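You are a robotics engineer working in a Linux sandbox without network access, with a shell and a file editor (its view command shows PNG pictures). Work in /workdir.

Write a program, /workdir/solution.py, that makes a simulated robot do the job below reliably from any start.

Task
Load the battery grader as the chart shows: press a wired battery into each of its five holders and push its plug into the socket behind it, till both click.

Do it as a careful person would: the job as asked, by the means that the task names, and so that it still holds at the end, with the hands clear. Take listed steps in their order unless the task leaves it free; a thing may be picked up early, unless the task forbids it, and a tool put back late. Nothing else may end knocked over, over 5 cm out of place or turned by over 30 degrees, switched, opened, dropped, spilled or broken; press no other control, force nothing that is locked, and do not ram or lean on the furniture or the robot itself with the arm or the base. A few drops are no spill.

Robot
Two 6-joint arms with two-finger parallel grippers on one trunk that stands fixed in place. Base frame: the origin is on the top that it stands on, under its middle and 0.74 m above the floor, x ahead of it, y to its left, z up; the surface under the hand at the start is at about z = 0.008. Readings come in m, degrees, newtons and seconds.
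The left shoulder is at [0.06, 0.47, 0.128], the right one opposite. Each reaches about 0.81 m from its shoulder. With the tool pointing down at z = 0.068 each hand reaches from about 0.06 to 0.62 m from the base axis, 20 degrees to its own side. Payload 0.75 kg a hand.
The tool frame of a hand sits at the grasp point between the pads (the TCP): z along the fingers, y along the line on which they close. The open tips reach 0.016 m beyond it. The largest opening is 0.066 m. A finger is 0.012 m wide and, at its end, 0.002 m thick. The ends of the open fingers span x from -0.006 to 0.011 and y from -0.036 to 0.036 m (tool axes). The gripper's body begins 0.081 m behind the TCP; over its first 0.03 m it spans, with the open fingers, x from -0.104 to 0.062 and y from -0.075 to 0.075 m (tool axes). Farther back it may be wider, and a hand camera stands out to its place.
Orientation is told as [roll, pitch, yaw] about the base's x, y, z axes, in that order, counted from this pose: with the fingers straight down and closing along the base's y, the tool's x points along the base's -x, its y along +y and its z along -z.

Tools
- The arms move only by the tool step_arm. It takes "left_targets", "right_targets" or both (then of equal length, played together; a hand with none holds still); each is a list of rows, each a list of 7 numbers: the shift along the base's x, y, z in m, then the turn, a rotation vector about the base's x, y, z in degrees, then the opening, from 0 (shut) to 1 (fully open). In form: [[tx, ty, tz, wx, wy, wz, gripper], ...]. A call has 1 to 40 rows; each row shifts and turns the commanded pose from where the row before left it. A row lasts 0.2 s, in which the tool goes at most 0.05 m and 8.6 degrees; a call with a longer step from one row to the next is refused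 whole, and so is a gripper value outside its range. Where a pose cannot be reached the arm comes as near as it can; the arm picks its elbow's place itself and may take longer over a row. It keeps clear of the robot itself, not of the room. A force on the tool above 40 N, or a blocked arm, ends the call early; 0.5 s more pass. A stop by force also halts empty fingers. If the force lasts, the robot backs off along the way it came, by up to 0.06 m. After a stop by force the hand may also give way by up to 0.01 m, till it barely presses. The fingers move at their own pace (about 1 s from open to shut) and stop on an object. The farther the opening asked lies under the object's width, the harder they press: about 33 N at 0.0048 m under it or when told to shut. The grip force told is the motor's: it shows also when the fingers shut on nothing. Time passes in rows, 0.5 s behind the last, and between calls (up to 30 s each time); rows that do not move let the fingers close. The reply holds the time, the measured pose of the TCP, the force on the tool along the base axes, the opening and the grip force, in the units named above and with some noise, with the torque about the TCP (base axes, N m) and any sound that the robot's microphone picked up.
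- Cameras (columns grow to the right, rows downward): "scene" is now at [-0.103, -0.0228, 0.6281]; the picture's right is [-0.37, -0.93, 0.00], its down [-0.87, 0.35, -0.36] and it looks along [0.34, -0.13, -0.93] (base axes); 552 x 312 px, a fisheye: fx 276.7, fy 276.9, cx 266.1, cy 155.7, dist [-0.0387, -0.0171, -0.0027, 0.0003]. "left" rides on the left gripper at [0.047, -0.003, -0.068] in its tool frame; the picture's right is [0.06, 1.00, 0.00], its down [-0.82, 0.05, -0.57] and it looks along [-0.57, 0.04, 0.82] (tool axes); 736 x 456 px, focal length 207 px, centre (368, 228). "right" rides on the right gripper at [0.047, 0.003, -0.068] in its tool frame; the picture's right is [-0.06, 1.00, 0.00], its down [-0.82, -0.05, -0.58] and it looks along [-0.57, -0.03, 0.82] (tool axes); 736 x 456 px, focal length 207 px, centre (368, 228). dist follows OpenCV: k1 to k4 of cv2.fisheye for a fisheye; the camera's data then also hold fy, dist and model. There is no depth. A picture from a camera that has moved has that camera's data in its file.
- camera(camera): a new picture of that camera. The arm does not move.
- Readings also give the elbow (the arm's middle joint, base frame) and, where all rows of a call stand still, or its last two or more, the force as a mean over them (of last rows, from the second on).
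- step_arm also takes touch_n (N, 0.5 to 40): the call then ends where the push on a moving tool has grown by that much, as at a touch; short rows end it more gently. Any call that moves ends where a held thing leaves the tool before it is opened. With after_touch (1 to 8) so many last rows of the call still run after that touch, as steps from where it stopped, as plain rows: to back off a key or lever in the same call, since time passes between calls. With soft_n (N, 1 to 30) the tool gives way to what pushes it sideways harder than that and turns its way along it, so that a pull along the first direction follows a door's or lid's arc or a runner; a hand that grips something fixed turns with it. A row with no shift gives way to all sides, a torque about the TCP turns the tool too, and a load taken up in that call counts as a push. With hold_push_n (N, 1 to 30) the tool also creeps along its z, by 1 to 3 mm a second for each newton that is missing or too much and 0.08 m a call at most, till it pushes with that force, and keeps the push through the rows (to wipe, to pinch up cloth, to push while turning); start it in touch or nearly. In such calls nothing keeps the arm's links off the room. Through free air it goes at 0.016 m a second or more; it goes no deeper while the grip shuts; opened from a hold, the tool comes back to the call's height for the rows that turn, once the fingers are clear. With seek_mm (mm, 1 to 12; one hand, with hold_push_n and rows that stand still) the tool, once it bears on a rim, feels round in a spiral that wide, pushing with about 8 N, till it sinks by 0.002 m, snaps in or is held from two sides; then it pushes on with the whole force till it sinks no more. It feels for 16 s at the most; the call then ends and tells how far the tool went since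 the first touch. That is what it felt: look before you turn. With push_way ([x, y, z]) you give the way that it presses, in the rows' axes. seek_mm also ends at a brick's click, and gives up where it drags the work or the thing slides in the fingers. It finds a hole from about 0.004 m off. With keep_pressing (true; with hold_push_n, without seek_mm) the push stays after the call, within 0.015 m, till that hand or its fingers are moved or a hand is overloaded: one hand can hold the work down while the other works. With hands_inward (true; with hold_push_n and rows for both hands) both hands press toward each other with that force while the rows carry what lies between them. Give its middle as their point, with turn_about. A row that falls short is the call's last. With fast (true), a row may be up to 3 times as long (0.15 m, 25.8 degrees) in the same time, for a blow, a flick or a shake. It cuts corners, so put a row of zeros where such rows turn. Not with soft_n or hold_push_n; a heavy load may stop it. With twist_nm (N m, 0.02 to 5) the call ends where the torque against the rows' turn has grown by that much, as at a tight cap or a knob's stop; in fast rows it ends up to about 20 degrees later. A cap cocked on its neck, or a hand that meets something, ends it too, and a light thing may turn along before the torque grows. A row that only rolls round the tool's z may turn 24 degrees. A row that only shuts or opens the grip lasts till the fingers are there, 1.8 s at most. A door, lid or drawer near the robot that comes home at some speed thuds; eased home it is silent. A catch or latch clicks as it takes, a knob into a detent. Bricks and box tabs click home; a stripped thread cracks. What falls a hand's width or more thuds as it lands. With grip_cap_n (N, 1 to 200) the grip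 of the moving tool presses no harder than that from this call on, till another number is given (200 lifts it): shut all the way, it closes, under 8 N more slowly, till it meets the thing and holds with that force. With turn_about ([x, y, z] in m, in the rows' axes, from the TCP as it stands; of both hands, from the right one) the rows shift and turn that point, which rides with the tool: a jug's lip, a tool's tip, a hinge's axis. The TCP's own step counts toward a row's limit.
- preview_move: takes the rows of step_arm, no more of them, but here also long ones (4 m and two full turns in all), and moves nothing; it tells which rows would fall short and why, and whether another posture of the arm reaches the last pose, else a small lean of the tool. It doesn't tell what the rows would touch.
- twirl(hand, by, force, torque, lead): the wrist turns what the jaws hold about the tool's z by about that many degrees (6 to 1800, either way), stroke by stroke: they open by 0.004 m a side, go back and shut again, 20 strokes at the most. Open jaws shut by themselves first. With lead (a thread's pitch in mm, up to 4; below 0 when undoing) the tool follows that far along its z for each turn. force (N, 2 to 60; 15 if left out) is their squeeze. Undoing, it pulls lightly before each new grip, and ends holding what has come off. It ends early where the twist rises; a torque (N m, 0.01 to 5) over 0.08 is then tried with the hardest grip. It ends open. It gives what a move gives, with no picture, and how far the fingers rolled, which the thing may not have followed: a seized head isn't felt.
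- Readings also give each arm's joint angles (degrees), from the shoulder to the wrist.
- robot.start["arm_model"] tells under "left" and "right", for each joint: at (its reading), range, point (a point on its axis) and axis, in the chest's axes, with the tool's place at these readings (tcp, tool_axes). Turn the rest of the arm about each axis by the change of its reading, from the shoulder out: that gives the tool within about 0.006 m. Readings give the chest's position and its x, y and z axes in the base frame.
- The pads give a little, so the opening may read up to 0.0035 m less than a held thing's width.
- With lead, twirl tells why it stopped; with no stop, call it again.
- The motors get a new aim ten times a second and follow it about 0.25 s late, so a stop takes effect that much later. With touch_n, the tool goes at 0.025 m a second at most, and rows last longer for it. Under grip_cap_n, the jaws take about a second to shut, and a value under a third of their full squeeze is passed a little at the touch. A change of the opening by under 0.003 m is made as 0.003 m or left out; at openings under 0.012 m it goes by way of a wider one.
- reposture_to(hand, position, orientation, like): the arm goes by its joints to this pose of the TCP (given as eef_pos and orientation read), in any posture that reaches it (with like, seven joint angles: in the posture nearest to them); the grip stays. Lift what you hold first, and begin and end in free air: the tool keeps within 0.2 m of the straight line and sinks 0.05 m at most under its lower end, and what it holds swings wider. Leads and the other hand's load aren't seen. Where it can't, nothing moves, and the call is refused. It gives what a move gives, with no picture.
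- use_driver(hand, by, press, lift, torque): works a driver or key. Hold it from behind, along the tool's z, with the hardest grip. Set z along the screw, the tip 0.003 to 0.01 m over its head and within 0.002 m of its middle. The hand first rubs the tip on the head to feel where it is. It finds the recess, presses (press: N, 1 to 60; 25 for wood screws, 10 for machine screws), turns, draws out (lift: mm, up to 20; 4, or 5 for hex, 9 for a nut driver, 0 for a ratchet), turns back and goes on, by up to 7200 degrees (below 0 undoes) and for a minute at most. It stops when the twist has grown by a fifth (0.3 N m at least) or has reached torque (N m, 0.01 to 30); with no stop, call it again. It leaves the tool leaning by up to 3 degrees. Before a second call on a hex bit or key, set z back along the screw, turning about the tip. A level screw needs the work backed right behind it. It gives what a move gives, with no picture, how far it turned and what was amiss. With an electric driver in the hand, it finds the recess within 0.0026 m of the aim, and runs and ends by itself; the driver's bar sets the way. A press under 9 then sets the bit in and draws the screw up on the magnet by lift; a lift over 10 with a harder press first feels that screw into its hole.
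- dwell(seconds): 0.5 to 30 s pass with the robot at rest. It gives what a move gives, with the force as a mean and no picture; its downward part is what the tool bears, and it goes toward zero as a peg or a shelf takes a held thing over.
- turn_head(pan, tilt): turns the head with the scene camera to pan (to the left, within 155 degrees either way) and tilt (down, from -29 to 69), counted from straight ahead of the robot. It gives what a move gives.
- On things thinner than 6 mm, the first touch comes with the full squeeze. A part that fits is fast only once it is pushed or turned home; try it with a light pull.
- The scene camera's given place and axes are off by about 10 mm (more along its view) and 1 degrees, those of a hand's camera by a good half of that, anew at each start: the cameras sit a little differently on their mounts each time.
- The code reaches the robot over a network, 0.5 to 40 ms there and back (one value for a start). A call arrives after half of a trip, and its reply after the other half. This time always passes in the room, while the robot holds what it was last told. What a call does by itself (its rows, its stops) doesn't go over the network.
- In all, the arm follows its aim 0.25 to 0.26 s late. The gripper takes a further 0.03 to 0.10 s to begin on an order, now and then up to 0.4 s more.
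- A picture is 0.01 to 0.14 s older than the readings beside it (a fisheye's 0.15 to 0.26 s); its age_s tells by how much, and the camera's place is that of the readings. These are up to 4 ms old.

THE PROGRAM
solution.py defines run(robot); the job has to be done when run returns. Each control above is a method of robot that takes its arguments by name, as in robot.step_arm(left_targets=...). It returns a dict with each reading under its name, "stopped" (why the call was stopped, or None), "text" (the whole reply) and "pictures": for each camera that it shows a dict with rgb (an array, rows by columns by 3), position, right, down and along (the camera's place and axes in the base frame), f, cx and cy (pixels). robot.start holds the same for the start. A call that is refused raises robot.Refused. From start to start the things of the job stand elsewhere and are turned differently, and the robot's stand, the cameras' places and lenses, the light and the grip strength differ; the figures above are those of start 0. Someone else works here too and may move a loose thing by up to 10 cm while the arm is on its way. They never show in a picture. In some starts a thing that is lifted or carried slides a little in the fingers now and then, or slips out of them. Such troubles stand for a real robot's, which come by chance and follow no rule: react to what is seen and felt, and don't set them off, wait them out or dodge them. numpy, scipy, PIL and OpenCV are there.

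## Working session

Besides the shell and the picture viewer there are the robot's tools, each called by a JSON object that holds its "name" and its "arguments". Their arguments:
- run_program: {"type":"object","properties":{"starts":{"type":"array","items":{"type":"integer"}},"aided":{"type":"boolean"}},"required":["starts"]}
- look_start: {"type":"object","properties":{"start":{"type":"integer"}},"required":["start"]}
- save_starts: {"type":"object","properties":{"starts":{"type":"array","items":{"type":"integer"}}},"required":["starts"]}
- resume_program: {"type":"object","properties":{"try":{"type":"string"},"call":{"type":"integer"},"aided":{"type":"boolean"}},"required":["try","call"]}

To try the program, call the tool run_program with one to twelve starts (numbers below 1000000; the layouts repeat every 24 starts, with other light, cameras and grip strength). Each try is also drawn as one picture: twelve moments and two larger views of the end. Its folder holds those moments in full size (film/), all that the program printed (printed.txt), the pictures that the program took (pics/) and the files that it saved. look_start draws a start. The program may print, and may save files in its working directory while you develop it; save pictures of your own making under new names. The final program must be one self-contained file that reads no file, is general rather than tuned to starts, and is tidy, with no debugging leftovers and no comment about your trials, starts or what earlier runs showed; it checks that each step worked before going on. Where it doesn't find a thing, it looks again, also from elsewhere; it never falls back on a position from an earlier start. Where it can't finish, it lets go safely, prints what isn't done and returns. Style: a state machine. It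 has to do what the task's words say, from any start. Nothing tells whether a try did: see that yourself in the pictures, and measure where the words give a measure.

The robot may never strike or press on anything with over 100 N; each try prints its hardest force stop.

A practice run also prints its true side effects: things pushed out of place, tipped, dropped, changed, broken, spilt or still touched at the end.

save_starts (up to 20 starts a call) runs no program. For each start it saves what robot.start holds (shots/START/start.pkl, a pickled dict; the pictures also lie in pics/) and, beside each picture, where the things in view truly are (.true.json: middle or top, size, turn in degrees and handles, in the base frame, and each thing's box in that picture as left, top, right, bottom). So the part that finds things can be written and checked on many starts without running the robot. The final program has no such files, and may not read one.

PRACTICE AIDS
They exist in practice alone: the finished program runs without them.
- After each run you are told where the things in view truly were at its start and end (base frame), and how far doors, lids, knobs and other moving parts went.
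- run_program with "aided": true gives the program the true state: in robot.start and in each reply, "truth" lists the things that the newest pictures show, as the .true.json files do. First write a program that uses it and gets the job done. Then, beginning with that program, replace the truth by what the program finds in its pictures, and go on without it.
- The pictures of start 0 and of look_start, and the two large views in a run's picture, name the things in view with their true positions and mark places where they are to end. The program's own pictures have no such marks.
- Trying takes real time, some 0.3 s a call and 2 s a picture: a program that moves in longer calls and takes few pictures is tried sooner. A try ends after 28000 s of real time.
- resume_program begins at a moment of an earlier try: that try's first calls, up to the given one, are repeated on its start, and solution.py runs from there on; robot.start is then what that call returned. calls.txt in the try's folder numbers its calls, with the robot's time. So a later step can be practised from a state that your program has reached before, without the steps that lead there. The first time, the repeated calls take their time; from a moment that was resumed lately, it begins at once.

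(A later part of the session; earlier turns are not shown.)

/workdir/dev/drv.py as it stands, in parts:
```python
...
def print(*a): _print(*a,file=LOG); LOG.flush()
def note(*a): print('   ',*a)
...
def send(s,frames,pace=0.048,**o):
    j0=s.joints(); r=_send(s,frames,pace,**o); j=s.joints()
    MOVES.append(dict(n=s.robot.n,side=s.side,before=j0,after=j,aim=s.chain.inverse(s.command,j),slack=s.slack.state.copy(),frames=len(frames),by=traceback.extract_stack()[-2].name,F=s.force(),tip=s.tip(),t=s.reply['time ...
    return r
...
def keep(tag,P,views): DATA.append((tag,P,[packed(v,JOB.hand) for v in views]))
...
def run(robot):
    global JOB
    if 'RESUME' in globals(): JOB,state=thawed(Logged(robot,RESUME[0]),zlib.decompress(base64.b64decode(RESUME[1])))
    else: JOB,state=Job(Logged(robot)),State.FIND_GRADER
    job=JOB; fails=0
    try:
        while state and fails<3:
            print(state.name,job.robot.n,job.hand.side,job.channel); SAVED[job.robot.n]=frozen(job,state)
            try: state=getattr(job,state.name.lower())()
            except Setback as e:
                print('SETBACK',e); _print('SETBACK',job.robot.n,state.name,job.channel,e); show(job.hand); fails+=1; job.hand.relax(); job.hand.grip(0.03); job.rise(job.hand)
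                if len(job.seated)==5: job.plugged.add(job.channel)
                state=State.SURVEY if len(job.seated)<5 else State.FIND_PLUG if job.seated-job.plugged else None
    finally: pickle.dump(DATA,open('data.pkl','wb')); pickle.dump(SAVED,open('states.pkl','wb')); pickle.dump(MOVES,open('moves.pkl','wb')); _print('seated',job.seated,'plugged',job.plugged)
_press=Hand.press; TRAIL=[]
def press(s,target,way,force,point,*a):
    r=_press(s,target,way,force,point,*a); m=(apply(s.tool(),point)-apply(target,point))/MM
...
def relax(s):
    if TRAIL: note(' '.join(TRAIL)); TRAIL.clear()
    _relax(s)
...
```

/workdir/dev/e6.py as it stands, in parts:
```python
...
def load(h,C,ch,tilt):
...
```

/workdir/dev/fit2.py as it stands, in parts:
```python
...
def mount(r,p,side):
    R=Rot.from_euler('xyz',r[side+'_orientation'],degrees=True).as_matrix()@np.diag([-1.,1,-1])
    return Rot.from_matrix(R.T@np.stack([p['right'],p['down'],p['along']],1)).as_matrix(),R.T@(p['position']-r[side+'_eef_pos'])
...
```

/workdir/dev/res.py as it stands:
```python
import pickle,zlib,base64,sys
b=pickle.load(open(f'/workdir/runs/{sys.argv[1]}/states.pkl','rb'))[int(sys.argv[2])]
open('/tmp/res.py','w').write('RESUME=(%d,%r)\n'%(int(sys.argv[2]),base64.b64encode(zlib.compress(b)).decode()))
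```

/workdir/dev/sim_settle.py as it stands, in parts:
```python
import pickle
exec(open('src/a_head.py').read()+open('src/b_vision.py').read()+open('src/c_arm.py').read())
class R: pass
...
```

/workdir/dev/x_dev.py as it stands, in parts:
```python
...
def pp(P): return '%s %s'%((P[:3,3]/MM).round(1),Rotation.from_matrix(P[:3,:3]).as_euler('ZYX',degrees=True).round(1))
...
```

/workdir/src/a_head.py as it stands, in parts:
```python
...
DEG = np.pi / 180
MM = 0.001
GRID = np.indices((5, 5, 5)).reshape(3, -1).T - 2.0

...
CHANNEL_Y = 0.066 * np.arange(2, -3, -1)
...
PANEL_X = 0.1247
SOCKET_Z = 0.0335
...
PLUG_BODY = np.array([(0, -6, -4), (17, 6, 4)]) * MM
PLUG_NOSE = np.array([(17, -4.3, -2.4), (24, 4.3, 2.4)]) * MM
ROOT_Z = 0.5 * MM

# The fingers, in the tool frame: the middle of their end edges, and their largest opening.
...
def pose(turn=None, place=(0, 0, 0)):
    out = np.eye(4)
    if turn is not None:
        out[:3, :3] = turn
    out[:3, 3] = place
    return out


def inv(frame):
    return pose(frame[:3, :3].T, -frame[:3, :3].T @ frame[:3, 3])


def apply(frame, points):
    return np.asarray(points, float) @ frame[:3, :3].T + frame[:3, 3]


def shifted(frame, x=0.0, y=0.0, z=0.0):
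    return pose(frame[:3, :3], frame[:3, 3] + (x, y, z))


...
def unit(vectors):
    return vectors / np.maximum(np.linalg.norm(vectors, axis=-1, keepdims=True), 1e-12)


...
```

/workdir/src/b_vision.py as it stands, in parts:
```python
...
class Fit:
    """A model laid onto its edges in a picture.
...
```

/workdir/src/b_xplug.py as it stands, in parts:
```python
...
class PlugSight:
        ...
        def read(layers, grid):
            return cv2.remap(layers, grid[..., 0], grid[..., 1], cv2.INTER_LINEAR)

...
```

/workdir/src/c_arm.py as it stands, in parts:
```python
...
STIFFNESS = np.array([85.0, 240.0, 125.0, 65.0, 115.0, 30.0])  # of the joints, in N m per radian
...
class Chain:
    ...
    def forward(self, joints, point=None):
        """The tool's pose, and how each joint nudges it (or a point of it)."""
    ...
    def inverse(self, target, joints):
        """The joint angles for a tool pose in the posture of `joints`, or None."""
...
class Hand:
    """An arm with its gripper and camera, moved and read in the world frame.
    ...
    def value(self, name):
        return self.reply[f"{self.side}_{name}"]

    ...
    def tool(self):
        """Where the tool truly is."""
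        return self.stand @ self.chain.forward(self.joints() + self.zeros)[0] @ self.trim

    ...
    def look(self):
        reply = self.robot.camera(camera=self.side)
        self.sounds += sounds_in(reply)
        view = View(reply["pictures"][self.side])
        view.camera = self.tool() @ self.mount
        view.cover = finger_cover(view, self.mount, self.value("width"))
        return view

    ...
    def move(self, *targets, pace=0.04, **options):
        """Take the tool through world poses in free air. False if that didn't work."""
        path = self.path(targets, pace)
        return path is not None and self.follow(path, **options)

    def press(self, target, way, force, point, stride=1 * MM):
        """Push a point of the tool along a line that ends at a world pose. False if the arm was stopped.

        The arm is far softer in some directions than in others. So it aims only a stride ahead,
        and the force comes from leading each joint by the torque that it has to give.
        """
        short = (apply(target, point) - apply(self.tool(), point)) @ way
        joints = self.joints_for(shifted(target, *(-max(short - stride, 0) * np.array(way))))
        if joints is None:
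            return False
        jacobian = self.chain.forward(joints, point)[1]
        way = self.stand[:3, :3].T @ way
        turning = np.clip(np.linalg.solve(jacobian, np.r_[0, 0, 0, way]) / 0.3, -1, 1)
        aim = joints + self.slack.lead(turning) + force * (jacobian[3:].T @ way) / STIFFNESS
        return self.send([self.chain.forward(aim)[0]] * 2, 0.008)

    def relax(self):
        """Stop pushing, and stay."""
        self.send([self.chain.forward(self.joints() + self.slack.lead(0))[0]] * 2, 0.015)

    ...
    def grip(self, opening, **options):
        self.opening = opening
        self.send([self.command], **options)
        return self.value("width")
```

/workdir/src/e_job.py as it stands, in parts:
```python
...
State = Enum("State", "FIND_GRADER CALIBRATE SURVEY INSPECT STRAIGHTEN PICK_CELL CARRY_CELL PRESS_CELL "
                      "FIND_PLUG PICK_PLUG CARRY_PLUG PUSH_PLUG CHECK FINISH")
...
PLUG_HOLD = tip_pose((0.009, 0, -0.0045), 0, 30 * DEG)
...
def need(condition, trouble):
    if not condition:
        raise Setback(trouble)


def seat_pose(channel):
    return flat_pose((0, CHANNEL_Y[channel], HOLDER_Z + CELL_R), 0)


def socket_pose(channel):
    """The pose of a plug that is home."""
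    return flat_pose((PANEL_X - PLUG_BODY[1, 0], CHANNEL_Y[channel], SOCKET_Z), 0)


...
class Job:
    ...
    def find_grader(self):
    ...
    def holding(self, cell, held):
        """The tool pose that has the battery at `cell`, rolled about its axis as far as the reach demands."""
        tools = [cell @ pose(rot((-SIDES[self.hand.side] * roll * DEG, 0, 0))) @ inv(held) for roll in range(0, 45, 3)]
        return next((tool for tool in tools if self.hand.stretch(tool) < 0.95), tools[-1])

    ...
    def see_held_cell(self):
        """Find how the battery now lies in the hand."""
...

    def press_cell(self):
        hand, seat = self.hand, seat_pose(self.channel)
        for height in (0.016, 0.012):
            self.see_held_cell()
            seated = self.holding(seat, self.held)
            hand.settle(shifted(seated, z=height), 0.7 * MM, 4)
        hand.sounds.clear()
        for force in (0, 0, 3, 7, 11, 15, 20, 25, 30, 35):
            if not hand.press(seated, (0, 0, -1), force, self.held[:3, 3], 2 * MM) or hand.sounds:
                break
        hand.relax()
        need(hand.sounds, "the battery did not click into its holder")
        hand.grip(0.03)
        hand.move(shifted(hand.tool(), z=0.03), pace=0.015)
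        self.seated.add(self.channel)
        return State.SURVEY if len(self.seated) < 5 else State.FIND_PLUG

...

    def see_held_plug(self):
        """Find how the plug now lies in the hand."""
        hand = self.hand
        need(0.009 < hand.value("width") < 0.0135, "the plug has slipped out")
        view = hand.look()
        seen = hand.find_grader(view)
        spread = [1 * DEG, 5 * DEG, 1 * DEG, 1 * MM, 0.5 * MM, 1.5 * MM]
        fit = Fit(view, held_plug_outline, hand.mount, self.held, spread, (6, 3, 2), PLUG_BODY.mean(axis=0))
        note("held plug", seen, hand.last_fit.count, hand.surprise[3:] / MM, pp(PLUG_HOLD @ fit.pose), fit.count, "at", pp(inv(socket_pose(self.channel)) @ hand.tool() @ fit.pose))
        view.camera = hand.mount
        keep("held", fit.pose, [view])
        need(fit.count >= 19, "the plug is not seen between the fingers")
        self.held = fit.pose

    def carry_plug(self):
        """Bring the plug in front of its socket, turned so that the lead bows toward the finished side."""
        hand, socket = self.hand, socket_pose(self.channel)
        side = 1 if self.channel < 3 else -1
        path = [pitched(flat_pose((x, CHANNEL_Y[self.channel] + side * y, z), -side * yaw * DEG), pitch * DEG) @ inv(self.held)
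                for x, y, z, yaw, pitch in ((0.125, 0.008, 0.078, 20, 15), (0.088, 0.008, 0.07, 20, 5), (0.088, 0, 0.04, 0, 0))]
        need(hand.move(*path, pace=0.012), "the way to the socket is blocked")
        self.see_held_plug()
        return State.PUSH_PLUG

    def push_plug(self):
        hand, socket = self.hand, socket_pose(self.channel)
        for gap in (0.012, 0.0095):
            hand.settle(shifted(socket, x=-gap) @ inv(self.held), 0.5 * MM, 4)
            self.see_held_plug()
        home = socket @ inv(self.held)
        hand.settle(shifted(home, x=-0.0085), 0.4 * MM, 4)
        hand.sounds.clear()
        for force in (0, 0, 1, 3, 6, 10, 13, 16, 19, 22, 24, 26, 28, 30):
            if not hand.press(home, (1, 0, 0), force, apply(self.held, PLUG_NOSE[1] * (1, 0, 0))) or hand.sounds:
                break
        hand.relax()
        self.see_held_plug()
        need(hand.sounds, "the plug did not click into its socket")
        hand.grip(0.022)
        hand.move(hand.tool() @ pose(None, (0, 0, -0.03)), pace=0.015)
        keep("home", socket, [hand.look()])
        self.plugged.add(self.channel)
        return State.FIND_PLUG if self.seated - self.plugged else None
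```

```bash
cd /workdir && cat > /tmp/a.py <<'EOF'
import pickle,numpy as np
np.set_printoptions(suppress=True,precision=2,linewidth=190)
M=pickle.load(open('runs/032_start5/moves.pkl','rb')); D=np.pi/180
prev=None
for m in M[:45]:
    lag=(m['aim']-m['after'])/D; mv=(m['after']-m['before'])/D
    da=(m['aim']-prev)/D if prev is not None else mv
    print(m['n'],m['by'][:10].ljust(10),'daim',da,'moved',mv,'lag',lag); prev=m['aim']
print(M[5]['J']*D*1000)
EOF
python3 /tmp/a.py
```

```text
280 follow     daim [ 0.53 -1.75  2.03  0.83 -0.74 -0.42] moved [ 0.53 -1.75  2.03  0.83 -0.74 -0.42] lag [ 0.31 -1.12 -0.99  0.87  0.86 -0.5 ]
281 follow     daim [-1.37  2.05 -3.03  0.66  0.79 -1.04] moved [-0.67  0.25 -1.75  0.69  0.59 -0.6 ] lag [-0.39  0.68 -2.26  0.84  1.06 -0.94]
282 inch_shift daim [-0.2   0.29 -0.23  0.03 -0.14 -0.16] moved [-0.1   0.24 -0.14  0.09 -0.05 -0.23] lag [-0.48  0.73 -2.36  0.78  0.97 -0.87]
283 inch_shift daim [-0.2   0.28 -0.23  0.03 -0.14 -0.16] moved [-0.21  0.41 -0.38  0.02 -0.07 -0.19] lag [-0.47  0.6  -2.2   0.78  0.9  -0.84]
284 inch_shift daim [-0.2   0.26 -0.2   0.03 -0.15 -0.16] moved [-0.19  0.2  -0.12  0.05 -0.17 -0.08] lag [-0.49  0.66 -2.28  0.76  0.92 -0.92]
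285 inch_shift daim [-0.2   0.28 -0.22  0.03 -0.14 -0.16] moved [-0.29  0.3  -0.27  0.02 -0.11 -0.22] lag [-0.4   0.63 -2.22  0.78  0.89 -0.86]
286 inch_shift daim [-0.16  0.33 -0.56  0.1   0.13 -0.28] moved [-0.07  0.24 -0.47  0.12 -0.01 -0.21] lag [-0.49  0.72 -2.31  0.75  1.03 -0.93]
287 inch_shift daim [-0.24  0.08 -0.06  0.05 -0.12 -0.22] moved [-0.29  0.07 -0.12  0.1  -0.01 -0.27] lag [-0.44  0.74 -2.25  0.7   0.92 -0.89]
288 follow     daim [ 2.53 -3.54  4.75 -0.81  0.12  2.94] moved [ 2.05 -1.95  3.79 -0.51  0.11  2.49] lag [ 0.04 -0.85 -1.29  0.4   0.93 -0.44]
289 follow     daim [-1.62  2.38 -3.17  0.47  0.22 -2.11] moved [-1.26  1.   -2.47  0.32  0.24 -1.71] lag [-0.32  0.53 -1.99  0.55  0.92 -0.84]
290 inch_nnls  daim [-0.2   0.42 -0.39  0.04  0.11 -0.45] moved [-0.06  0.14 -0.03  0.01 -0.15 -0.47] lag [-0.45  0.8  -2.35  0.59  1.18 -0.82]
291 inch_nnls  daim [-0.19  0.34 -0.48  0.05  0.29 -0.05] moved [-0.33  0.58 -0.73  0.37  0.42 -0.65] lag [-0.32  0.57 -2.09  0.26  1.04 -0.22]
292 inch_nnls  daim [-0.15  0.07 -0.36 -0.    0.05  0.  ] moved [-0.03  0.05 -0.47 -0.01  0.26 -0.01] lag [-0.44  0.58 -1.99  0.28  0.83 -0.21]
293 inch_nnls  daim [-0.19  0.21 -0.26 -0.   -0.   -0.05] moved [-0.23  0.07 -0.09  0.02 -0.    0.02] lag [-0.4   0.72 -2.15  0.26  0.84 -0.28]
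294 inch_nnls  daim [-0.13  0.33 -0.49 -0.   -0.   -0.29] moved [-0.17  0.41 -0.75  0.16  0.13 -0.25] lag [-0.36  0.64 -1.89  0.1   0.7  -0.32]
295 inch_nnls  daim [-0.06  0.04 -0.   -0.   -0.   -0.26] moved [0. 0. 0. 0. 0. 0.] lag [-0.42  0.68 -1.89  0.1   0.7  -0.59]
296 inch_nnls  daim [-0.06  0.04 -0.   -0.   -0.   -0.26] moved [-0.05  0.11 -0.01 -0.02 -0.3  -0.42] lag [-0.43  0.61 -1.88  0.12  1.   -0.44]
297 follow     daim [ 2.56 -3.5   5.06 -0.86 -1.26  3.46] moved [ 1.98 -2.    4.27 -1.05 -0.89  2.92] lag [ 0.16 -0.88 -1.09  0.31  0.64  0.11]
298 follow     daim [-1.42  2.33 -2.85  0.55  0.53 -1.5 ] moved [-0.85  0.81 -2.09  0.33  0.62 -0.82] lag [-0.41  0.64 -1.84  0.53  0.55 -0.58]
299 inch_shift daim [-0.2   0.28 -0.23  0.03 -0.14 -0.16] moved [-0.17  0.37 -0.25  0.08 -0.02 -0.21] lag [-0.44  0.56 -1.82  0.48  0.43 -0.53]
300 inch_shift daim [-0.19  0.25 -0.38  0.08  0.03 -0.25] moved [-0.18  0.29 -0.4   0.09 -0.03 -0.23] lag [-0.44  0.52 -1.8   0.46  0.5  -0.56]
301 inch_shift daim [-0.2   0.14 -0.32  0.09  0.07 -0.3 ] moved [-0.16  0.18 -0.5   0.09  0.06 -0.31] lag [-0.49  0.49 -1.63  0.47  0.5  -0.54]
302 inch_shift daim [-0.24  0.07  0.01  0.03 -0.18 -0.2 ] moved [-0.23  0.17 -0.14  0.06 -0.02 -0.16] lag [-0.51  0.39 -1.48  0.44  0.35 -0.58]
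303 inch_shift daim [-0.19  0.2  -0.43  0.1   0.12 -0.31] moved [-0.25  0.04 -0.11  0.08 -0.03 -0.3 ] lag [-0.44  0.56 -1.79  0.46  0.5  -0.59]
304 inch_shift daim [-0.08  0.34 -0.65  0.1   0.24 -0.24] moved [-0.03  0.3  -0.51  0.05  0.02 -0.22] lag [-0.49  0.59 -1.93  0.51  0.71 -0.62]
305 follow     daim [ 2.59 -3.19  4.25 -0.96 -0.54  3.27] moved [ 2.09 -1.64  3.31 -0.95 -0.42  2.81] lag [ 0.02 -0.96 -0.99  0.49  0.6  -0.16]
306 follow     daim [-1.49  2.29 -2.77  0.7   0.56 -2.  ] moved [-1.01  0.66 -1.56  0.39  0.23 -1.3 ] lag [-0.46  0.67 -2.2   0.8   0.92 -0.86]
307 inch_nnls  daim [-0.19  0.4  -0.7   0.26  0.28 -0.51] moved [-0.11  0.53 -1.11  0.58  0.61 -0.74] lag [-0.54  0.53 -1.79  0.48  0.6  -0.62]
308 inch_nnls  daim [-0.23  0.08 -0.08 -0.   -0.   -0.16] moved [-0.24  0.02 -0.03  0.01 -0.   -0.16] lag [-0.53  0.59 -1.85  0.47  0.6  -0.62]
309 inch_nnls  daim [-0.16  0.24 -0.37 -0.   -0.   -0.2 ] moved [-0.26  0.16 -0.23  0.11 -0.07 -0.3 ] lag [-0.43  0.66 -1.99  0.37  0.67 -0.51]
310 inch_nnls  daim [-0.13  0.27 -0.5  -0.    0.03 -0.21] moved [-0.08  0.41 -0.77  0.13  0.22 -0.38] lag [-0.48  0.52 -1.72  0.24  0.47 -0.34]
311 inch_nnls  daim [-0.2   0.09 -0.19 -0.   -0.   -0.12] moved [-0.28  0.01  0.01  0.   -0.47  0.01] lag [-0.4   0.6  -1.92  0.24  0.94 -0.47]
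312 inch_nnls  daim [-0.08  0.23 -0.46 -0.    0.42 -0.32] moved [-0.14 -0.03 -0.    0.01 -0.01 -0.12] lag [-0.34  0.86 -2.37  0.22  1.38 -0.67]
313 follow     daim [ 2.34 -3.71  5.44 -0.87 -1.54  3.47] moved [ 1.85 -1.69  3.88 -0.96 -0.73  2.87] lag [ 0.14 -1.16 -0.82  0.31  0.56 -0.07]
314 follow     daim [-1.33  2.22 -2.59  0.45  0.46 -1.8 ] moved [-0.86  0.5  -1.32  0.31  0.12 -1.09] lag [-0.32  0.56 -2.08  0.45  0.9  -0.77]
315 inch_shift daim [-0.16  0.34 -0.56  0.09  0.12 -0.27] moved [ 0.01  0.22 -0.4   0.1   0.06 -0.2 ] lag [-0.49  0.68 -2.24  0.44  0.96 -0.84]
316 inch_shift daim [-0.23  0.08 -0.09  0.05 -0.1  -0.23] moved [-0.31  0.16 -0.3   0.13  0.08 -0.35] lag [-0.42  0.59 -2.03  0.37  0.79 -0.73]
317 inch_shift daim [-0.17  0.28 -0.48  0.09  0.1  -0.28] moved [-0.08  0.23 -0.34  0.05 -0.03 -0.16] lag [-0.51  0.63 -2.16  0.41  0.92 -0.85]
318 inch_shift daim [-0.22  0.1  -0.23  0.08  0.02 -0.29] moved [-0.26  0.04 -0.26  0.09  0.1  -0.29] lag [-0.47  0.69 -2.13  0.41  0.84 -0.84]
319 inch_shift daim [-0.17  0.34 -0.49  0.08  0.06 -0.24] moved [-0.24  0.3  -0.35  0.11 -0.02 -0.29] lag [-0.39  0.74 -2.27  0.38  0.92 -0.79]
320 inch_shift daim [-0.15  0.34 -0.69  0.13  0.25 -0.34] moved [-0.08  0.34 -0.84  0.13  0.34 -0.37] lag [-0.47  0.74 -2.12  0.37  0.83 -0.76]
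321 follow     daim [ 2.57 -3.9   4.82 -1.08 -0.48  3.31] moved [ 1.96 -1.99  3.46 -0.92 -0.45  2.37] lag [ 0.15 -1.18 -0.76  0.21  0.8   0.17]
322 follow     daim [-1.38  2.4  -2.73  0.53  0.68 -1.72] moved [-0.83  0.75 -1.81  0.2   0.9  -0.91] lag [-0.4   0.47 -1.68  0.54  0.58 -0.63]
323 inch_nnls  daim [-0.22  0.43 -0.47  0.23 -0.   -0.44] moved [-0.07  0.28 -0.04 -0.02 -0.09  0.03] lag [-0.56  0.62 -2.12  0.79  0.67 -1.1 ]
324 inch_nnls  daim [-0.21  0.16 -0.45  0.25 -0.   -0.52] moved [-0.47  0.05 -0.39  0.84 -0.16 -1.31] lag [-0.3   0.72 -2.18  0.2   0.84 -0.32]
[[ -8.03  -0.81  -2.48  -2.69  -1.02   0.  ]
 [  6.48  -1.38  -4.2    1.07  -3.56   0.06]
 [  0.   -10.22  -6.    -1.43  -0.66   0.  ]]
```

```bash
cd /workdir && python3 - <<'EOF'
import re
p='src/c_arm.py'; s=open(p).read()
a=s.index('    def press(self, target'); b=s.index('    def relax(self)')
s=s[:a]+'''    def approach(self, target, point, way, run_up):
        """Bring a point of the tool to a world pose along a straight line. False if that didn't work.

        The run-up takes up the joints' friction, and the small steps after it turn no joint back.
        """
        if not (self.move(shifted(target, *(-(run_up + 0.008) * way)), pace=0.015)
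                and self.move(shifted(target, *(-run_up * way)), pace=0.015)):
            return False
        for _ in range(14):
            miss = apply(target, point) - apply(self.tool(), point)
            ahead = miss @ way
            aside = np.linalg.norm(miss - ahead * way)
            if ahead < 0.8 * MM:
                return aside < 2 * MM
            correction = (0.5 * aside if aside < 1.5 * MM else min(aside, 2 * MM)) * unit(miss - ahead * way)
            step = self.stand[:3, :3].T @ (min(ahead, 2 * MM) * way + correction)
            if not self.send([shifted(self.command, *step)] * 2):
                return False
        return False

    def press(self, point, way, depth, forces):
        """Push a point of the tool on with one force after the other, by `depth` at most or till a click.

        The arm is far softer in some directions than in others. So it aims only a little ahead,
        and the force comes from leading each joint by the torque that it has to give.
        """
        start, command, aimed = apply(self.tool(), point), self.command, 0
        base_way = self.stand[:3, :3].T @ way
        self.sounds.clear()
        for force in forces:
            aimed = max(aimed, min((apply(self.tool(), point) - start) @ way + 1.5 * MM, depth))
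            joints = self.joints()
            aim = self.chain.inverse(shifted(command, *(aimed * base_way)), joints)
            torques = force * self.chain.forward(joints, point)[1][3:].T @ base_way
            if aim is None or not self.send([self.chain.forward(aim + torques / STIFFNESS)[0]] * 2, 0.008):
                break
            TRAIL.append('%d:(%.1f %.1f %.1f|%.0f)'%(force,*((apply(self.tool(), point) - start)/MM),-self.force()@way))
            if self.sounds:
                break
        return bool(self.sounds)

'''+s[b:]
open(p,'w').write(s)
p='src/a_head.py'; s=open(p).read()
s=s.replace("ROOT_Z = 0.5 * MM\n","NOSE_TIP = PLUG_NOSE[1] * (1, 0, 0)\nROOT_Z = 0.5 * MM\n").replace("GRID = np.indices","AHEAD, DOWN = np.array([1.0, 0, 0]), np.array([0, 0, -1.0])\nGRID = np.indices")
open(p,'w').write(s)
p='src/e_job.py'; s=open(p).read()
a=s.index('    def press_cell(self)'); b=s.index('        hand.grip(0.03)\n        hand.move(shifted(hand.tool(), z=0.03)')
s=s[:a]+'''    def press_cell(self):
        hand, seat = self.hand, seat_pose(self.channel)
        for _ in range(2):
            self.see_held_cell()
            hand.move(shifted(self.holding(seat, self.held), z=0.024), pace=0.015)
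        need(hand.approach(shifted(self.holding(seat, self.held), z=0.012), self.held[:3, 3], DOWN, 0.008),
             "the battery does not get over its holder")
        clicked = hand.press(self.held[:3, 3], DOWN, 0.012, (0, 0, 3, 7, 11, 15, 20, 25, 30, 35))
        hand.relax()
        need(clicked, "the battery did not click into its holder")
'''+s[b:]
a=s.index('    def see_held_plug(self)'); b=s.index('    def carry_plug(self)')
s=s[:a]+'''    def see_held_plug(self):
        """Find how the plug now lies in the hand."""
        hand = self.hand
        need(0.009 < hand.value("width") < 0.0135, "the plug has slipped out")
        view = hand.look()
        seen = hand.find_grader(view)
        spread = [1 * DEG, 4 * DEG, 1 * DEG, 1 * MM, 0.5 * MM, 1.5 * MM]
        fits = [Fit(view, held_plug_outline, hand.mount, shifted(self.held, x=x, z=z), spread, (5, 3, 2), PLUG_BODY.mean(axis=0))
                for x, z in 2 * MM * np.array([(0, 0), (1, 0), (-1, 0), (0, 1), (0, -1)])]
        fit = max(fits, key=lambda fit: fit.count // 3)
        note("held plug", seen, hand.last_fit.count, hand.surprise[3:] / MM, pp(PLUG_HOLD @ fit.pose), [f.count for f in fits], "at", pp(inv(socket_pose(self.channel)) @ hand.tool() @ fit.pose))
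        view.camera = hand.mount
        keep("held", fit.pose, [view])
        need(fit.count >= 15, "the plug is not seen between the fingers")
        self.held = fit.pose

'''+s[b:]
a=s.index('    def push_plug(self)')
s=s[:a]+'''    def bring_nose(self, gap, height):
        """Bring the plug's nose that far before the panel and over the socket's middle."""
        target = shifted(socket_pose(self.channel), x=PLUG_BODY[1, 0] - NOSE_TIP[0] - gap, z=height)
        return self.hand.approach(target @ inv(self.held), apply(self.held, NOSE_TIP), AHEAD, 0.011)

    def touch_panel(self):
        """A picture tells only along which ray the plug lies; a light touch over the socket tells how far."""
        hand = self.hand
        need(self.bring_nose(0.003, 0.005), "the plug does not get to the panel")
        hand.press(apply(self.held, NOSE_TIP), AHEAD, 0.008, (0, 0, 0, 0, 1, 2, 3, 4))
        self.see_held_plug()
        eye, edge = apply(hand.tool(), hand.mount[:3, 3]), apply(hand.tool() @ self.held, PLUG_NOSE[1] * (1, 0, 1))
        shift = (edge - eye) * (PANEL_X - edge[0]) / (edge - eye)[0]
        note("touch", shift / MM)
        self.held = shifted(self.held, *(hand.tool()[:3, :3].T @ shift))
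        hand.relax()

    def push_plug(self):
        hand = self.hand
        for attempt in range(3):
            self.touch_panel()
            need(self.bring_nose(0.001, 0), "the plug does not get to its socket")
            note("entrance", (apply(hand.tool() @ self.held, NOSE_TIP) - (PANEL_X, CHANNEL_Y[self.channel], SOCKET_Z)) / MM)
            clicked = hand.press(apply(self.held, NOSE_TIP), AHEAD, 0.008, (0, 0, 1, 3, 6, 10, 13, 16, 19, 22, 24, 26, 28, 30))
            hand.relax()
            if clicked:
                break
        need(clicked, "the plug did not click into its socket")
        hand.grip(0.022)
        hand.move(hand.tool() @ pose(None, (0, 0, -0.03)), pace=0.015)
        self.plugged.add(self.channel)
        return State.FIND_PLUG if self.seated - self.plugged else None
'''
s=s.replace("(0.088, 0, 0.04, 0, 0))]","(0.082, 0, 0.04, 0, 0))]")
open(p,'w').write(s)
p='dev/drv.py'; s=open(p).read()
a=s.index('_press=Hand.press'); b=s.index('_relax=')
s=s[:a]+'TRAIL=[]\n'+s[b:]
open(p,'w').write(s)
EOF
python3 dev/res.py 030_start5 279 && dev/mk.sh dev/x_dev.py dev/drv.py /tmp/res.py
```

```text
(no output)
```

{"name": "resume_program", "arguments": {"try": "030_start5", "call": 279}}

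```text
start 5: the program ran to its end; ended at 520 s after 202 calls; force stops 0; side effects: none; picture: runs/033_start5/film.png
truly, at the start (base frame, m): red battery lead middle [0.345, 0.331, 0.003]; wired battery middle [0.245, 0.332, 0.009], turned -94.0 degrees; white lead plug middle [0.424, 0.318, 0.004], turned -94.0 degrees; red battery lead middle [0.39, 0.27, 0.003]; wired battery middle [0.29, 0.267, 0.009], turned -83.0 degrees; white lead plug middle [0.468, 0.288, 0.004], turned -83.0 degrees; red battery lead middle [0.307, 0.158, 0.003]; wired battery middle [0.232, 0.091, 0.009], turned -53.0 degrees; white lead plug middle [0.376, 0.199, 0.004], turned -53.0 degrees; red battery lead middle [0.279, -0.335, 0.003]; wired battery middle [0.192, -0.285, 0.009], turned -114.0 degrees; white lead plug middle [0.355, -0.36, 0.004], turned -114.0 degrees; red battery lead middle [0.318, -0.431, 0.003]; wired battery middle [0.219, -0.449, 0.009], turned -85.0 degrees; white lead plug middle [0.398, -0.433, 0.004], turned -85.0 degrees; loading chart middle [0.669, -0.08, 0.133], turned -90.0 degrees
truly, at the end (base frame, m): red battery lead middle [0.402, 0.069, 0.021]; wired battery middle [0.331, 0.052, 0.021], turned -90.0 degrees; white lead plug middle [0.45, 0.052, 0.034], turned -89.0 degrees; red battery lead middle [0.402, -0.028, 0.022]; wired battery middle [0.331, -0.014, 0.021], turned -90.0 degrees; white lead plug middle [0.442, -0.012, 0.035], turned -98.0 degrees; red battery lead middle [0.402, -0.063, 0.022]; wired battery middle [0.331, -0.08, 0.021], turned -90.0 degrees; white lead plug middle [0.45, -0.08, 0.034], turned -90.0 degrees; red battery lead middle [0.401, -0.164, 0.021]; wired battery middle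 [0.33, -0.146, 0.021], turned -90.0 degrees; white lead plug middle [0.45, -0.146, 0.034], turned -91.0 degrees; red battery lead middle [0.404, -0.196, 0.021]; wired battery middle [0.331, -0.212, 0.021], turned -90.0 degrees; white lead plug middle [0.45, -0.212, 0.034], turned -90.0 degrees; loading chart middle [0.669, -0.08, 0.133], turned -90.0 degrees
SETBACK 303 PUSH_PLUG 1 the plug does not get to its socket
seated {0, 1, 2, 3, 4} plugged {0, 1, 2, 3, 4}
```

```bash
cd /workdir && cat runs/033_start5/log.txt | cut -c1-330
```

```text
PUSH_PLUG 279 right 1
    held plug True 85 [-0.3204  0.3454 -0.3497] [-0.7 -0.  -0.8] [ 0.   2.9 -0. ] [24, 24, 16, 24, 24] at [-6.4  1.5  4.6] [0.6 4.6 0.6]
    touch [-0.7001 -0.003   0.3364]
    0:(1.4 1.1 -0.5|2) 0:(3.3 1.5 -0.4|2) 0:(4.1 1.9 -1.1|4) 0:(4.2 2.2 -1.4|4) 1:(4.1 2.1 -1.4|5) 2:(4.1 2.0 -1.4|7) 3:(4.2 2.0 -1.4|5) 4:(4.2 2.2 -1.5|7)
SETBACK the plug does not get to its socket
    right tip [110.2  68.1  30.8] rot [  0.1 -33.4  -0.5] F [-3.1 -3.9  0. ] w 0.0109 g 32.9 n 303
FIND_PLUG 306 right 1
    plug 3 0.56 [ 150.5 -127.8   77.4] [  2.6 -30.3   1. ] 162
PICK_PLUG 315 right 4
    pregrasp [ 151.9 -128.1   76.9] [  2.9 -31.2   4.2] 124
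    pregrasp [ 150.8 -128.    77.3] [ -1.  -29.2   3.9] 145
CARRY_PLUG 327 right 4
    held plug True 71 [-0.873   0.1587  0.2001] [-0.9 -0.  -0.4] [-0.   3.6  0.1] [24, 24, 16, 24, 24] at [-26.7   0.2   8.6] [-0.3  4.2  0.5]
PUSH_PLUG 329 right 4
    held plug True 51 [-0.3073 -0.3412 -0.6201] [-0.8 -0.  -0.5] [0.  3.8 0.3] [24, 24, 24, 24, 24] at [-6.5  0.8  3.7] [0.4 0.3 0.6]
    touch [-0.5356  0.0004  0.2005]
    0:(2.0 0.5 0.9|3) 0:(3.3 1.0 0.6|3) 0:(3.3 1.4 -0.6|5) 0:(3.3 1.4 -0.6|5) 1:(3.3 1.3 -0.6|7) 2:(3.3 1.4 -0.6|8) 3:(3.3 1.4 -0.7|10) 4:(3.3 1.3 -0.7|9)
    entrance [-1.0642 -0.2777  0.0961]
   [363] ['heard: snap']
    0:(0.4 0.2 0.0|3) 0:(0.9 0.6 0.1|5) 1:(1.4 1.0 -0.2|6) 3:(1.8 1.1 -0.1|7) 6:(2.2 0.8 -0.1|15) 10:(2.3 0.7 -0.0|18) 13:(4.4 0.2 -0.1|15) 16:(7.7 0.2 0.2|18)
FIND_PLUG 366 right 4
    plug 3 0.55 [150.6 -75.3  76.9] [ -4.9 -27.5   1.4] 149
PICK_PLUG 376 right 3
    pregrasp [149.2 -75.4  76.7] [ -6.8 -23.9  -3.1] 115
    pregrasp [148.2 -75.   77.1] [ -5.1 -23.6  -2. ] 120
CARRY_PLUG 384 right 3
    held plug True 72 [-0.4023 -0.0487 -0.108 ] [ 0.2 -0.3  0.5] [ 0.1 -0.5  0.1] [19, 19, 19, 19, 19] at [-25.3   0.   10.1] [ 0.1 -0.8  0.2]
PUSH_PLUG 386 right 3
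    held plug True 65 [-0.4992  0.1484 -0.2476] [ 0.6 -0.3  0.3] [ 0.1 -0.5  0.2] [19, 19, 19, 19, 19] at [-8.6  1.3  4.6] [-0.   0.3  0.3]
    touch [ 1.6095 -0.0201 -0.6914]
    0:(0.8 0.6 -0.8|3) 0:(0.8 0.6 -0.8|3) 0:(0.8 0.6 -0.8|4) 0:(0.8 0.6 -0.8|3) 1:(0.8 1.1 -1.1|4) 2:(0.8 1.1 -1.1|7) 3:(0.8 1.0 -1.1|7) 4:(0.8 1.0 -1.1|10)
    entrance [-1.7404  0.4438 -0.0913]
   [420] ['heard: snap']
    0:(0.8 0.5 -0.0|3) 0:(1.0 0.5 -0.0|4) 1:(2.2 0.8 -0.2|5) 3:(2.1 0.7 -0.1|7) 6:(2.2 0.6 -0.1|10) 10:(3.0 -0.1 -0.1|15) 13:(5.8 -0.5 0.1|14) 16:(8.8 -0.6 0.3|22)
FIND_PLUG 423 right 3
    plug 3 0.57 [147.6   5.6  79.5] [  5.3 -26.5  -2.6] 155
PICK_PLUG 433 right 2
    pregrasp [147.2   5.8  78.5] [  3.1 -27.6  -2.3] 105
    pregrasp [148.1   5.8  78.8] [  2.1 -29.8  -6.9] 84
CARRY_PLUG 441 right 2
    held plug True 58 [-0.3391 -0.1522 -0.4047] [ 1.1 -0.1  0. ] [0.1 1.5 0. ] [24, 24, 24, 24, 24] at [-27.2   0.    5.1] [-0.2  2.3  0. ]
PUSH_PLUG 443 right 2
    held plug True 69 [-0.2468  0.3739 -0.5235] [ 1.5 -0.1 -0.2] [ 0.   1.9 -0. ] [24, 24, 24, 24, 24] at [-6.4  1.6  4.7] [-0.2  0.4 -0.1]
    touch [-0.5973  0.008   0.2347]
    0:(0.8 0.9 0.4|2) 0:(1.8 1.0 0.9|1) 0:(2.2 1.2 0.8|3) 0:(2.2 1.3 0.2|5) 1:(2.2 1.4 0.2|5) 2:(2.2 1.3 0.2|5) 3:(2.2 1.3 0.1|7) 4:(2.3 1.3 0.2|7)
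    entrance [-1.7482  1.1712  0.2459]
   [478] ['heard: snap']
    0:(0.6 0.2 -0.6|2) 0:(0.7 0.2 -0.6|2) 1:(0.9 0.3 -0.5|3) 3:(1.9 0.2 -0.6|5) 6:(2.5 -0.1 -0.4|9) 10:(2.8 -0.4 -0.5|16) 13:(2.9 -0.6 -0.4|18) 16:(3.4 -0.9 -0.4|21) 19:(3.6 -1.0 -0.4|26) 22:(8.8 -1.5 -0.3|24)
```

```bash
cd /workdir && cat > dev/mv.py <<'EOF'
import pickle,numpy as np,sys
np.set_printoptions(suppress=True,precision=2,linewidth=220,floatmode='fixed',sign=' ')
M=pickle.load(open(f'runs/{sys.argv[1]}/moves.pkl','rb')); D=np.pi/180
prev=None
for m in M:
    lag=(m['aim']-m['after'])/D; mv=(m['after']-m['before'])/D
    da=(m['aim']-prev)/D if prev is not None else mv; prev=m['aim']
    if int(sys.argv[2])<=m['n']<=int(sys.argv[3]): print(m['n'],m['by'][:8].ljust(8),'tip',m['tip']*1000,'daim',da,'mv',mv,'lag',lag)
EOF
python3 dev/mv.py 033_start5 279 303; python3 dev/mv.py 033_start5 443 478
```

```text
280 follow   tip [ 90.27  65.25  34.54] daim [ 0.28 -1.52  1.57  1.05 -0.64 -0.60] mv [ 0.28 -1.52  1.57  1.05 -0.64 -0.60] lag [ 0.37 -1.17 -0.91  0.73  0.85 -0.61]
281 follow   tip [ 95.55  66.92  40.75] daim [-1.25  1.92 -2.79  0.51  0.74 -0.99] mv [-0.52 -0.05 -1.11  0.54  0.12 -0.74] lag [-0.36  0.81 -2.59  0.70  1.48 -0.85]
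282 approach tip [ 96.42  66.77  38.98] daim [-0.20  0.29 -0.14  0.00 -0.22 -0.12] mv [-0.09  0.25 -0.13  0.01 -0.06 -0.16] lag [-0.47  0.85 -2.61  0.70  1.32 -0.81]
283 approach tip [ 99.49  66.29  37.35] daim [-0.21  0.28 -0.13  0.00 -0.23 -0.12] mv [-0.35  0.29 -0.22  0.13 -0.31 -0.32] lag [-0.33  0.84 -2.52  0.57  1.40 -0.61]
284 approach tip [ 101.35   66.55   35.53] daim [-0.20  0.31 -0.18  0.01 -0.21 -0.12] mv [-0.23  0.56 -0.77  0.40  0.33 -0.49] lag [-0.30  0.60 -1.93  0.18  0.87 -0.25]
285 approach tip [ 103.54   65.54   35.01] daim [-0.20  0.20 -0.29  0.07 -0.01 -0.25] mv [-0.25  0.16 -0.20  0.06  0.02 -0.23] lag [-0.25  0.64 -2.03  0.19  0.84 -0.26]
286 approach tip [ 104.85   66.29   35.58] daim [-0.17  0.29 -0.50  0.10  0.11 -0.29] mv [-0.10  0.16 -0.40  0.12  0.04 -0.27] lag [-0.31  0.78 -2.14  0.17  0.91 -0.27]
287 approach tip [ 106.93   65.20   35.50] daim [-0.19  0.23 -0.35  0.08  0.02 -0.25] mv [-0.24  0.11 -0.18  0.04  0.06 -0.28] lag [-0.27  0.90 -2.30  0.20  0.87 -0.24]
288 press    tip [ 108.30   66.27   34.98] daim [-0.14  0.18 -0.33  0.07  0.07 -0.22] mv [-0.08  0.32 -0.47  0.08 -0.00 -0.19] lag [-0.32  0.77 -2.16  0.19  0.95 -0.27]
289 press    tip [ 110.20   66.65   35.06] daim [-0.12  0.17 -0.31  0.07  0.07 -0.20] mv [-0.16  0.27 -0.52  0.10  0.13 -0.24] lag [-0.29  0.66 -1.95  0.16  0.89 -0.23]
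290 press    tip [ 111.05   67.08   34.45] daim [-0.17  0.23 -0.43  0.09  0.10 -0.28] mv [-0.11  0.29 -0.47  0.26  0.20 -0.30] lag [-0.36  0.61 -1.91 -0.00  0.78 -0.21]
291 press    tip [ 111.12   67.32   34.16] daim [-0.08  0.11 -0.20  0.04  0.05 -0.12] mv [ 0.01  0.06 -0.05 -0.01 -0.02 -0.09] lag [-0.44  0.65 -2.05  0.05  0.85 -0.24]
292 press    tip [ 111.02   67.27   34.17] daim [-0.32 -0.00 -0.08 -0.13 -0.03 -0.01] mv [ 0.03  0.02 -0.03 -0.06  0.08  0.03] lag [-0.79  0.63 -2.10 -0.02  0.74 -0.28]
293 press    tip [ 111.04   67.20   34.17] daim [-0.31 -0.01 -0.06 -0.13 -0.03 -0.00] mv [-0.00  0.01 -0.03  0.01  0.04 -0.01] lag [-1.10  0.60 -2.14 -0.16  0.67 -0.28]
294 press    tip [ 111.12   67.18   34.17] daim [-0.31 -0.01 -0.06 -0.13 -0.03 -0.00] mv [-0.01 -0.02  0.04 -0.02 -0.06 -0.04] lag [-1.40  0.61 -2.24 -0.27  0.70 -0.24]
295 press    tip [ 111.12   67.33   34.07] daim [-0.31 -0.01 -0.06 -0.13 -0.03 -0.00] mv [-0.02 -0.01  0.03  0.09 -0.09 -0.08] lag [-1.69  0.61 -2.33 -0.49  0.75 -0.16]
297 relax    tip [ 110.51   66.84   34.08] daim [ 1.68 -0.27  0.62  1.05  0.34 -0.28] mv [ 0.02  0.04 -0.10 -0.01  0.38  0.15] lag [-0.03  0.30 -1.60  0.57  0.71 -0.58]
298 follow   tip [ 87.27  65.36  22.44] daim [ 3.67 -3.05  7.96 -7.56 -3.24  9.27] mv [ 3.50 -2.25  8.01 -7.06 -3.79  8.44] lag [ 0.13 -0.50 -1.65  0.07  1.26  0.24]
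299 follow   tip [ 103.75   65.52   38.38] daim [-1.57  1.50 -3.49 -0.01  1.02 -1.54] mv [-1.27  0.13 -3.04 -0.03  1.35 -1.02] lag [-0.17  0.87 -2.11  0.09  0.92 -0.28]
300 approach tip [ 104.30   66.33   35.42] daim [-0.18  0.38 -0.31  0.01 -0.16 -0.12] mv [ 0.00  0.53 -0.40 -0.03  0.05 -0.00] lag [-0.35  0.72 -2.01  0.13  0.72 -0.39]
301 approach tip [ 106.60   65.64   32.41] daim [-0.19  0.35 -0.24 -0.00 -0.19 -0.11] mv [-0.27  0.39 -0.15  0.05 -0.26 -0.07] lag [-0.27  0.68 -2.10  0.08  0.79 -0.42]
302 approach tip [ 107.81   66.67   30.91] daim [-0.16  0.44 -0.43  0.03 -0.10 -0.14] mv [-0.06  0.36 -0.34 -0.04 -0.15 -0.10] lag [-0.37  0.76 -2.19  0.14  0.84 -0.46]
303 approach tip [ 110.17   68.07   30.79] daim [-0.20  0.21 -0.29  0.07 -0.04 -0.24] mv [-0.12  0.42 -0.69 -0.04  0.03 -0.30] lag [-0.45  0.55 -1.79  0.25  0.77 -0.41]
444 follow   tip [ 86.76   0.39  34.55] daim [ 1.60 -0.51  1.75 -4.09 -1.14  4.22] mv [ 1.03 -0.58  1.91 -4.00 -1.32  3.81] lag [ 0.23 -0.86 -0.54  0.09  0.45  0.28]
445 follow   tip [ 94.81   0.09  34.59] daim [-1.53  2.26 -2.64  1.02  0.46 -2.06] mv [-0.88  0.80 -1.48  0.64  0.31 -1.25] lag [-0.43  0.60 -1.71  0.47  0.59 -0.53]
446 approach tip [96.68 -0.00 33.96] daim [-0.20  0.21 -0.33  0.09 -0.01 -0.28] mv [-0.24  0.21 -0.28  0.22 -0.08 -0.39] lag [-0.38  0.60 -1.75  0.35  0.66 -0.42]
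447 approach tip [99.76 -0.47 34.54] daim [-0.20  0.19 -0.36  0.12  0.04 -0.32] mv [-0.35  0.16 -0.40  0.15 -0.00 -0.46] lag [-0.23  0.64 -1.72  0.32  0.70 -0.29]
448 approach tip [ 101.34    1.75   34.33] daim [-0.18  0.25 -0.41  0.11  0.03 -0.29] mv [-0.06  0.38 -0.62  0.18 -0.02 -0.33] lag [-0.36  0.51 -1.50  0.25  0.75 -0.25]
449 approach tip [103.81  -0.44  34.32] daim [-0.31 -0.03  0.08  0.03 -0.20 -0.26] mv [-0.36 -0.01  0.03 -0.01 -0.08 -0.11] lag [-0.31  0.49 -1.45  0.29  0.63 -0.40]
450 approach tip [104.57  -1.09  33.63] daim [-0.17  0.23 -0.39  0.11  0.05 -0.28] mv [-0.12  0.09 -0.04  0.06 -0.01 -0.29] lag [-0.35  0.63 -1.80  0.35  0.69 -0.39]
451 approach tip [106.46  -0.18  33.81] daim [-0.07  0.17 -0.36  0.11  0.12 -0.21] mv [-0.15  0.23 -0.43  0.12 -0.03 -0.30] lag [-0.27  0.57 -1.73  0.33  0.84 -0.30]
452 press    tip [ 107.25    0.75   34.19] daim [-0.15  0.15 -0.26  0.09  0.02 -0.23] mv [-0.03  0.14 -0.33  0.11  0.08 -0.19] lag [-0.39  0.58 -1.67  0.31  0.78 -0.34]
453 press    tip [ 108.27    0.77   34.67] daim [-0.08  0.08 -0.14  0.05  0.01 -0.12] mv [-0.09  0.05 -0.18  0.04  0.04 -0.18] lag [-0.37  0.61 -1.63  0.31  0.75 -0.29]
454 press    tip [ 108.68    0.98   34.58] daim [-0.10  0.10 -0.18  0.06  0.01 -0.16] mv [-0.04  0.07 -0.13  0.09  0.02 -0.11] lag [-0.43  0.64 -1.68  0.28  0.75 -0.33]
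455 press    tip [ 108.65    1.10   34.06] daim [-0.04  0.04 -0.07  0.02  0.01 -0.06] mv [-0.01  0.08 -0.07  0.09  0.02 -0.03] lag [-0.46  0.60 -1.68  0.21  0.73 -0.37]
456 press    tip [ 108.65    1.17   34.05] daim [-0.27 -0.01 -0.08 -0.12 -0.02 -0.00] mv [ 0.02  0.04 -0.06 -0.00  0.08 -0.09] lag [-0.74  0.55 -1.70  0.10  0.63 -0.27]
457 press    tip [ 108.67    1.08   34.06] daim [-0.27 -0.01 -0.08 -0.12 -0.02 -0.00] mv [ 0.00 -0.01  0.02 -0.03  0.00  0.01] lag [-1.01  0.54 -1.80  0.01  0.61 -0.29]
458 press    tip [ 108.64    1.08   33.96] daim [-0.27 -0.01 -0.08 -0.12 -0.02 -0.00] mv [ 0.03  0.09 -0.15  0.03  0.22 -0.01] lag [-1.30  0.44 -1.73 -0.13  0.37 -0.28]
459 press    tip [ 108.71    1.11   34.06] daim [-0.27 -0.01 -0.08 -0.12 -0.02 -0.00] mv [ 0.01  0.03 -0.08  0.00  0.10  0.04] lag [-1.57  0.40 -1.73 -0.25  0.25 -0.31]
461 relax    tip [ 108.94    2.65   34.44] daim [ 1.48 -0.53  0.62  0.51  0.25  0.20] mv [ 0.12  0.05 -0.07 -0.28 -0.05  0.38] lag [-0.21 -0.19 -1.03  0.54  0.55 -0.49]
462 follow   tip [88.44 -0.04 28.36] daim [ 2.36 -2.51  4.95 -2.24 -1.40  4.47] mv [ 2.06 -1.67  4.37 -2.04 -1.02  3.88] lag [ 0.09 -1.02 -0.46  0.34  0.17  0.10]
463 follow   tip [ 97.42   0.44  30.26] daim [-1.57  2.10 -2.46  0.93 -0.17 -2.03] mv [-1.02  0.33 -0.92  0.42 -0.72 -0.86] lag [-0.46  0.75 -2.00  0.85  0.73 -1.06]
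464 approach tip [ 99.75   0.64  29.74] daim [-0.21  0.22 -0.27  0.07 -0.07 -0.24] mv [-0.26  0.22 -0.28  0.11 -0.22 -0.31] lag [-0.41  0.74 -1.99  0.80  0.88 -1.00]
465 approach tip [102.40  -0.38  28.75] daim [-0.22  0.18 -0.26  0.08 -0.05 -0.27] mv [-0.35  0.25 -0.28  0.17 -0.05 -0.50] lag [-0.28  0.67 -1.97  0.71  0.88 -0.77]
466 approach tip [ 104.00    0.64   29.04] daim [-0.18  0.21 -0.42  0.15  0.07 -0.34] mv [-0.11  0.21 -0.41  0.12 -0.00 -0.29] lag [-0.35  0.68 -1.97  0.73  0.95 -0.83]
467 approach tip [ 105.19    1.07   28.73] daim [-0.22  0.15 -0.28  0.11 -0.01 -0.32] mv [-0.10  0.19 -0.27  0.08 -0.00 -0.23] lag [-0.47  0.64 -1.98  0.77  0.95 -0.91]
468 approach tip [ 107.17    1.28   29.41] daim [-0.23  0.11 -0.24  0.12 -0.01 -0.33] mv [-0.20  0.11 -0.33  0.13 -0.00 -0.28] lag [-0.50  0.63 -1.88  0.76  0.94 -0.96]
469 press    tip [ 107.72    1.50   28.88] daim [-0.15  0.15 -0.26  0.09  0.02 -0.24] mv [-0.10  0.14 -0.21  0.27  0.02 -0.29] lag [-0.55  0.64 -1.94  0.58  0.94 -0.90]
470 press    tip [ 107.81    1.48   28.87] daim [-0.06  0.06 -0.10  0.03  0.01 -0.09] mv [-0.01  0.01 -0.02 -0.00  0.01 -0.10] lag [-0.60  0.68 -2.02  0.62  0.93 -0.90]
471 press    tip [ 108.09    1.50   28.96] daim [-0.28 -0.00 -0.10 -0.11 -0.02 -0.01] mv [-0.07  0.03 -0.12  0.22  0.04 -0.40] lag [-0.81  0.65 -2.00  0.29  0.87 -0.51]
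472 press    tip [ 109.04    1.36   28.86] daim [-0.56  0.00 -0.22 -0.21 -0.04 -0.05] mv [-0.07  0.18 -0.33  0.09  0.27 -0.28] lag [-1.30  0.47 -1.89 -0.00  0.57 -0.27]
473 press    tip [ 109.65    1.07   29.05] daim [-0.89  0.06 -0.42 -0.28 -0.05 -0.15] mv [-0.09 -0.02  0.00  0.01 -0.07 -0.09] lag [-2.11  0.54 -2.31 -0.30  0.59 -0.33]
474 press    tip [ 109.92    0.85   29.03] daim [-1.12  0.01 -0.44 -0.41 -0.07 -0.10] mv [-0.04  0.06 -0.13  0.11  0.15 -0.02] lag [-3.19  0.50 -2.62 -0.82  0.36 -0.40]
475 press    tip [ 110.07    0.59   29.13] daim [-0.82 -0.01 -0.30 -0.33 -0.06 -0.04] mv [-0.02  0.06 -0.16  0.11  0.24 -0.30] lag [-4.00  0.43 -2.75 -1.26  0.06 -0.14]
476 press    tip [ 110.55    0.29   29.13] daim [-0.81 -0.02 -0.27 -0.34 -0.06 -0.02] mv [-0.06  0.01 -0.01 -0.02 -0.01 -0.02] lag [-4.75  0.39 -3.01 -1.58  0.01 -0.15]
477 press    tip [ 110.70    0.18   29.13] daim [-0.84  0.01 -0.34 -0.31 -0.05 -0.08] mv [-0.06  0.03 -0.11  0.21  0.09 -0.17] lag [-5.53  0.37 -3.24 -2.10 -0.13 -0.06]
478 press    tip [115.98  -0.15  29.22] daim [-0.81 -0.02 -0.28 -0.34 -0.07 -0.03] mv [-0.49  0.35 -0.53 -0.13 -0.30  0.00] lag [-5.85  0.00 -2.99 -2.31  0.10 -0.08]
```

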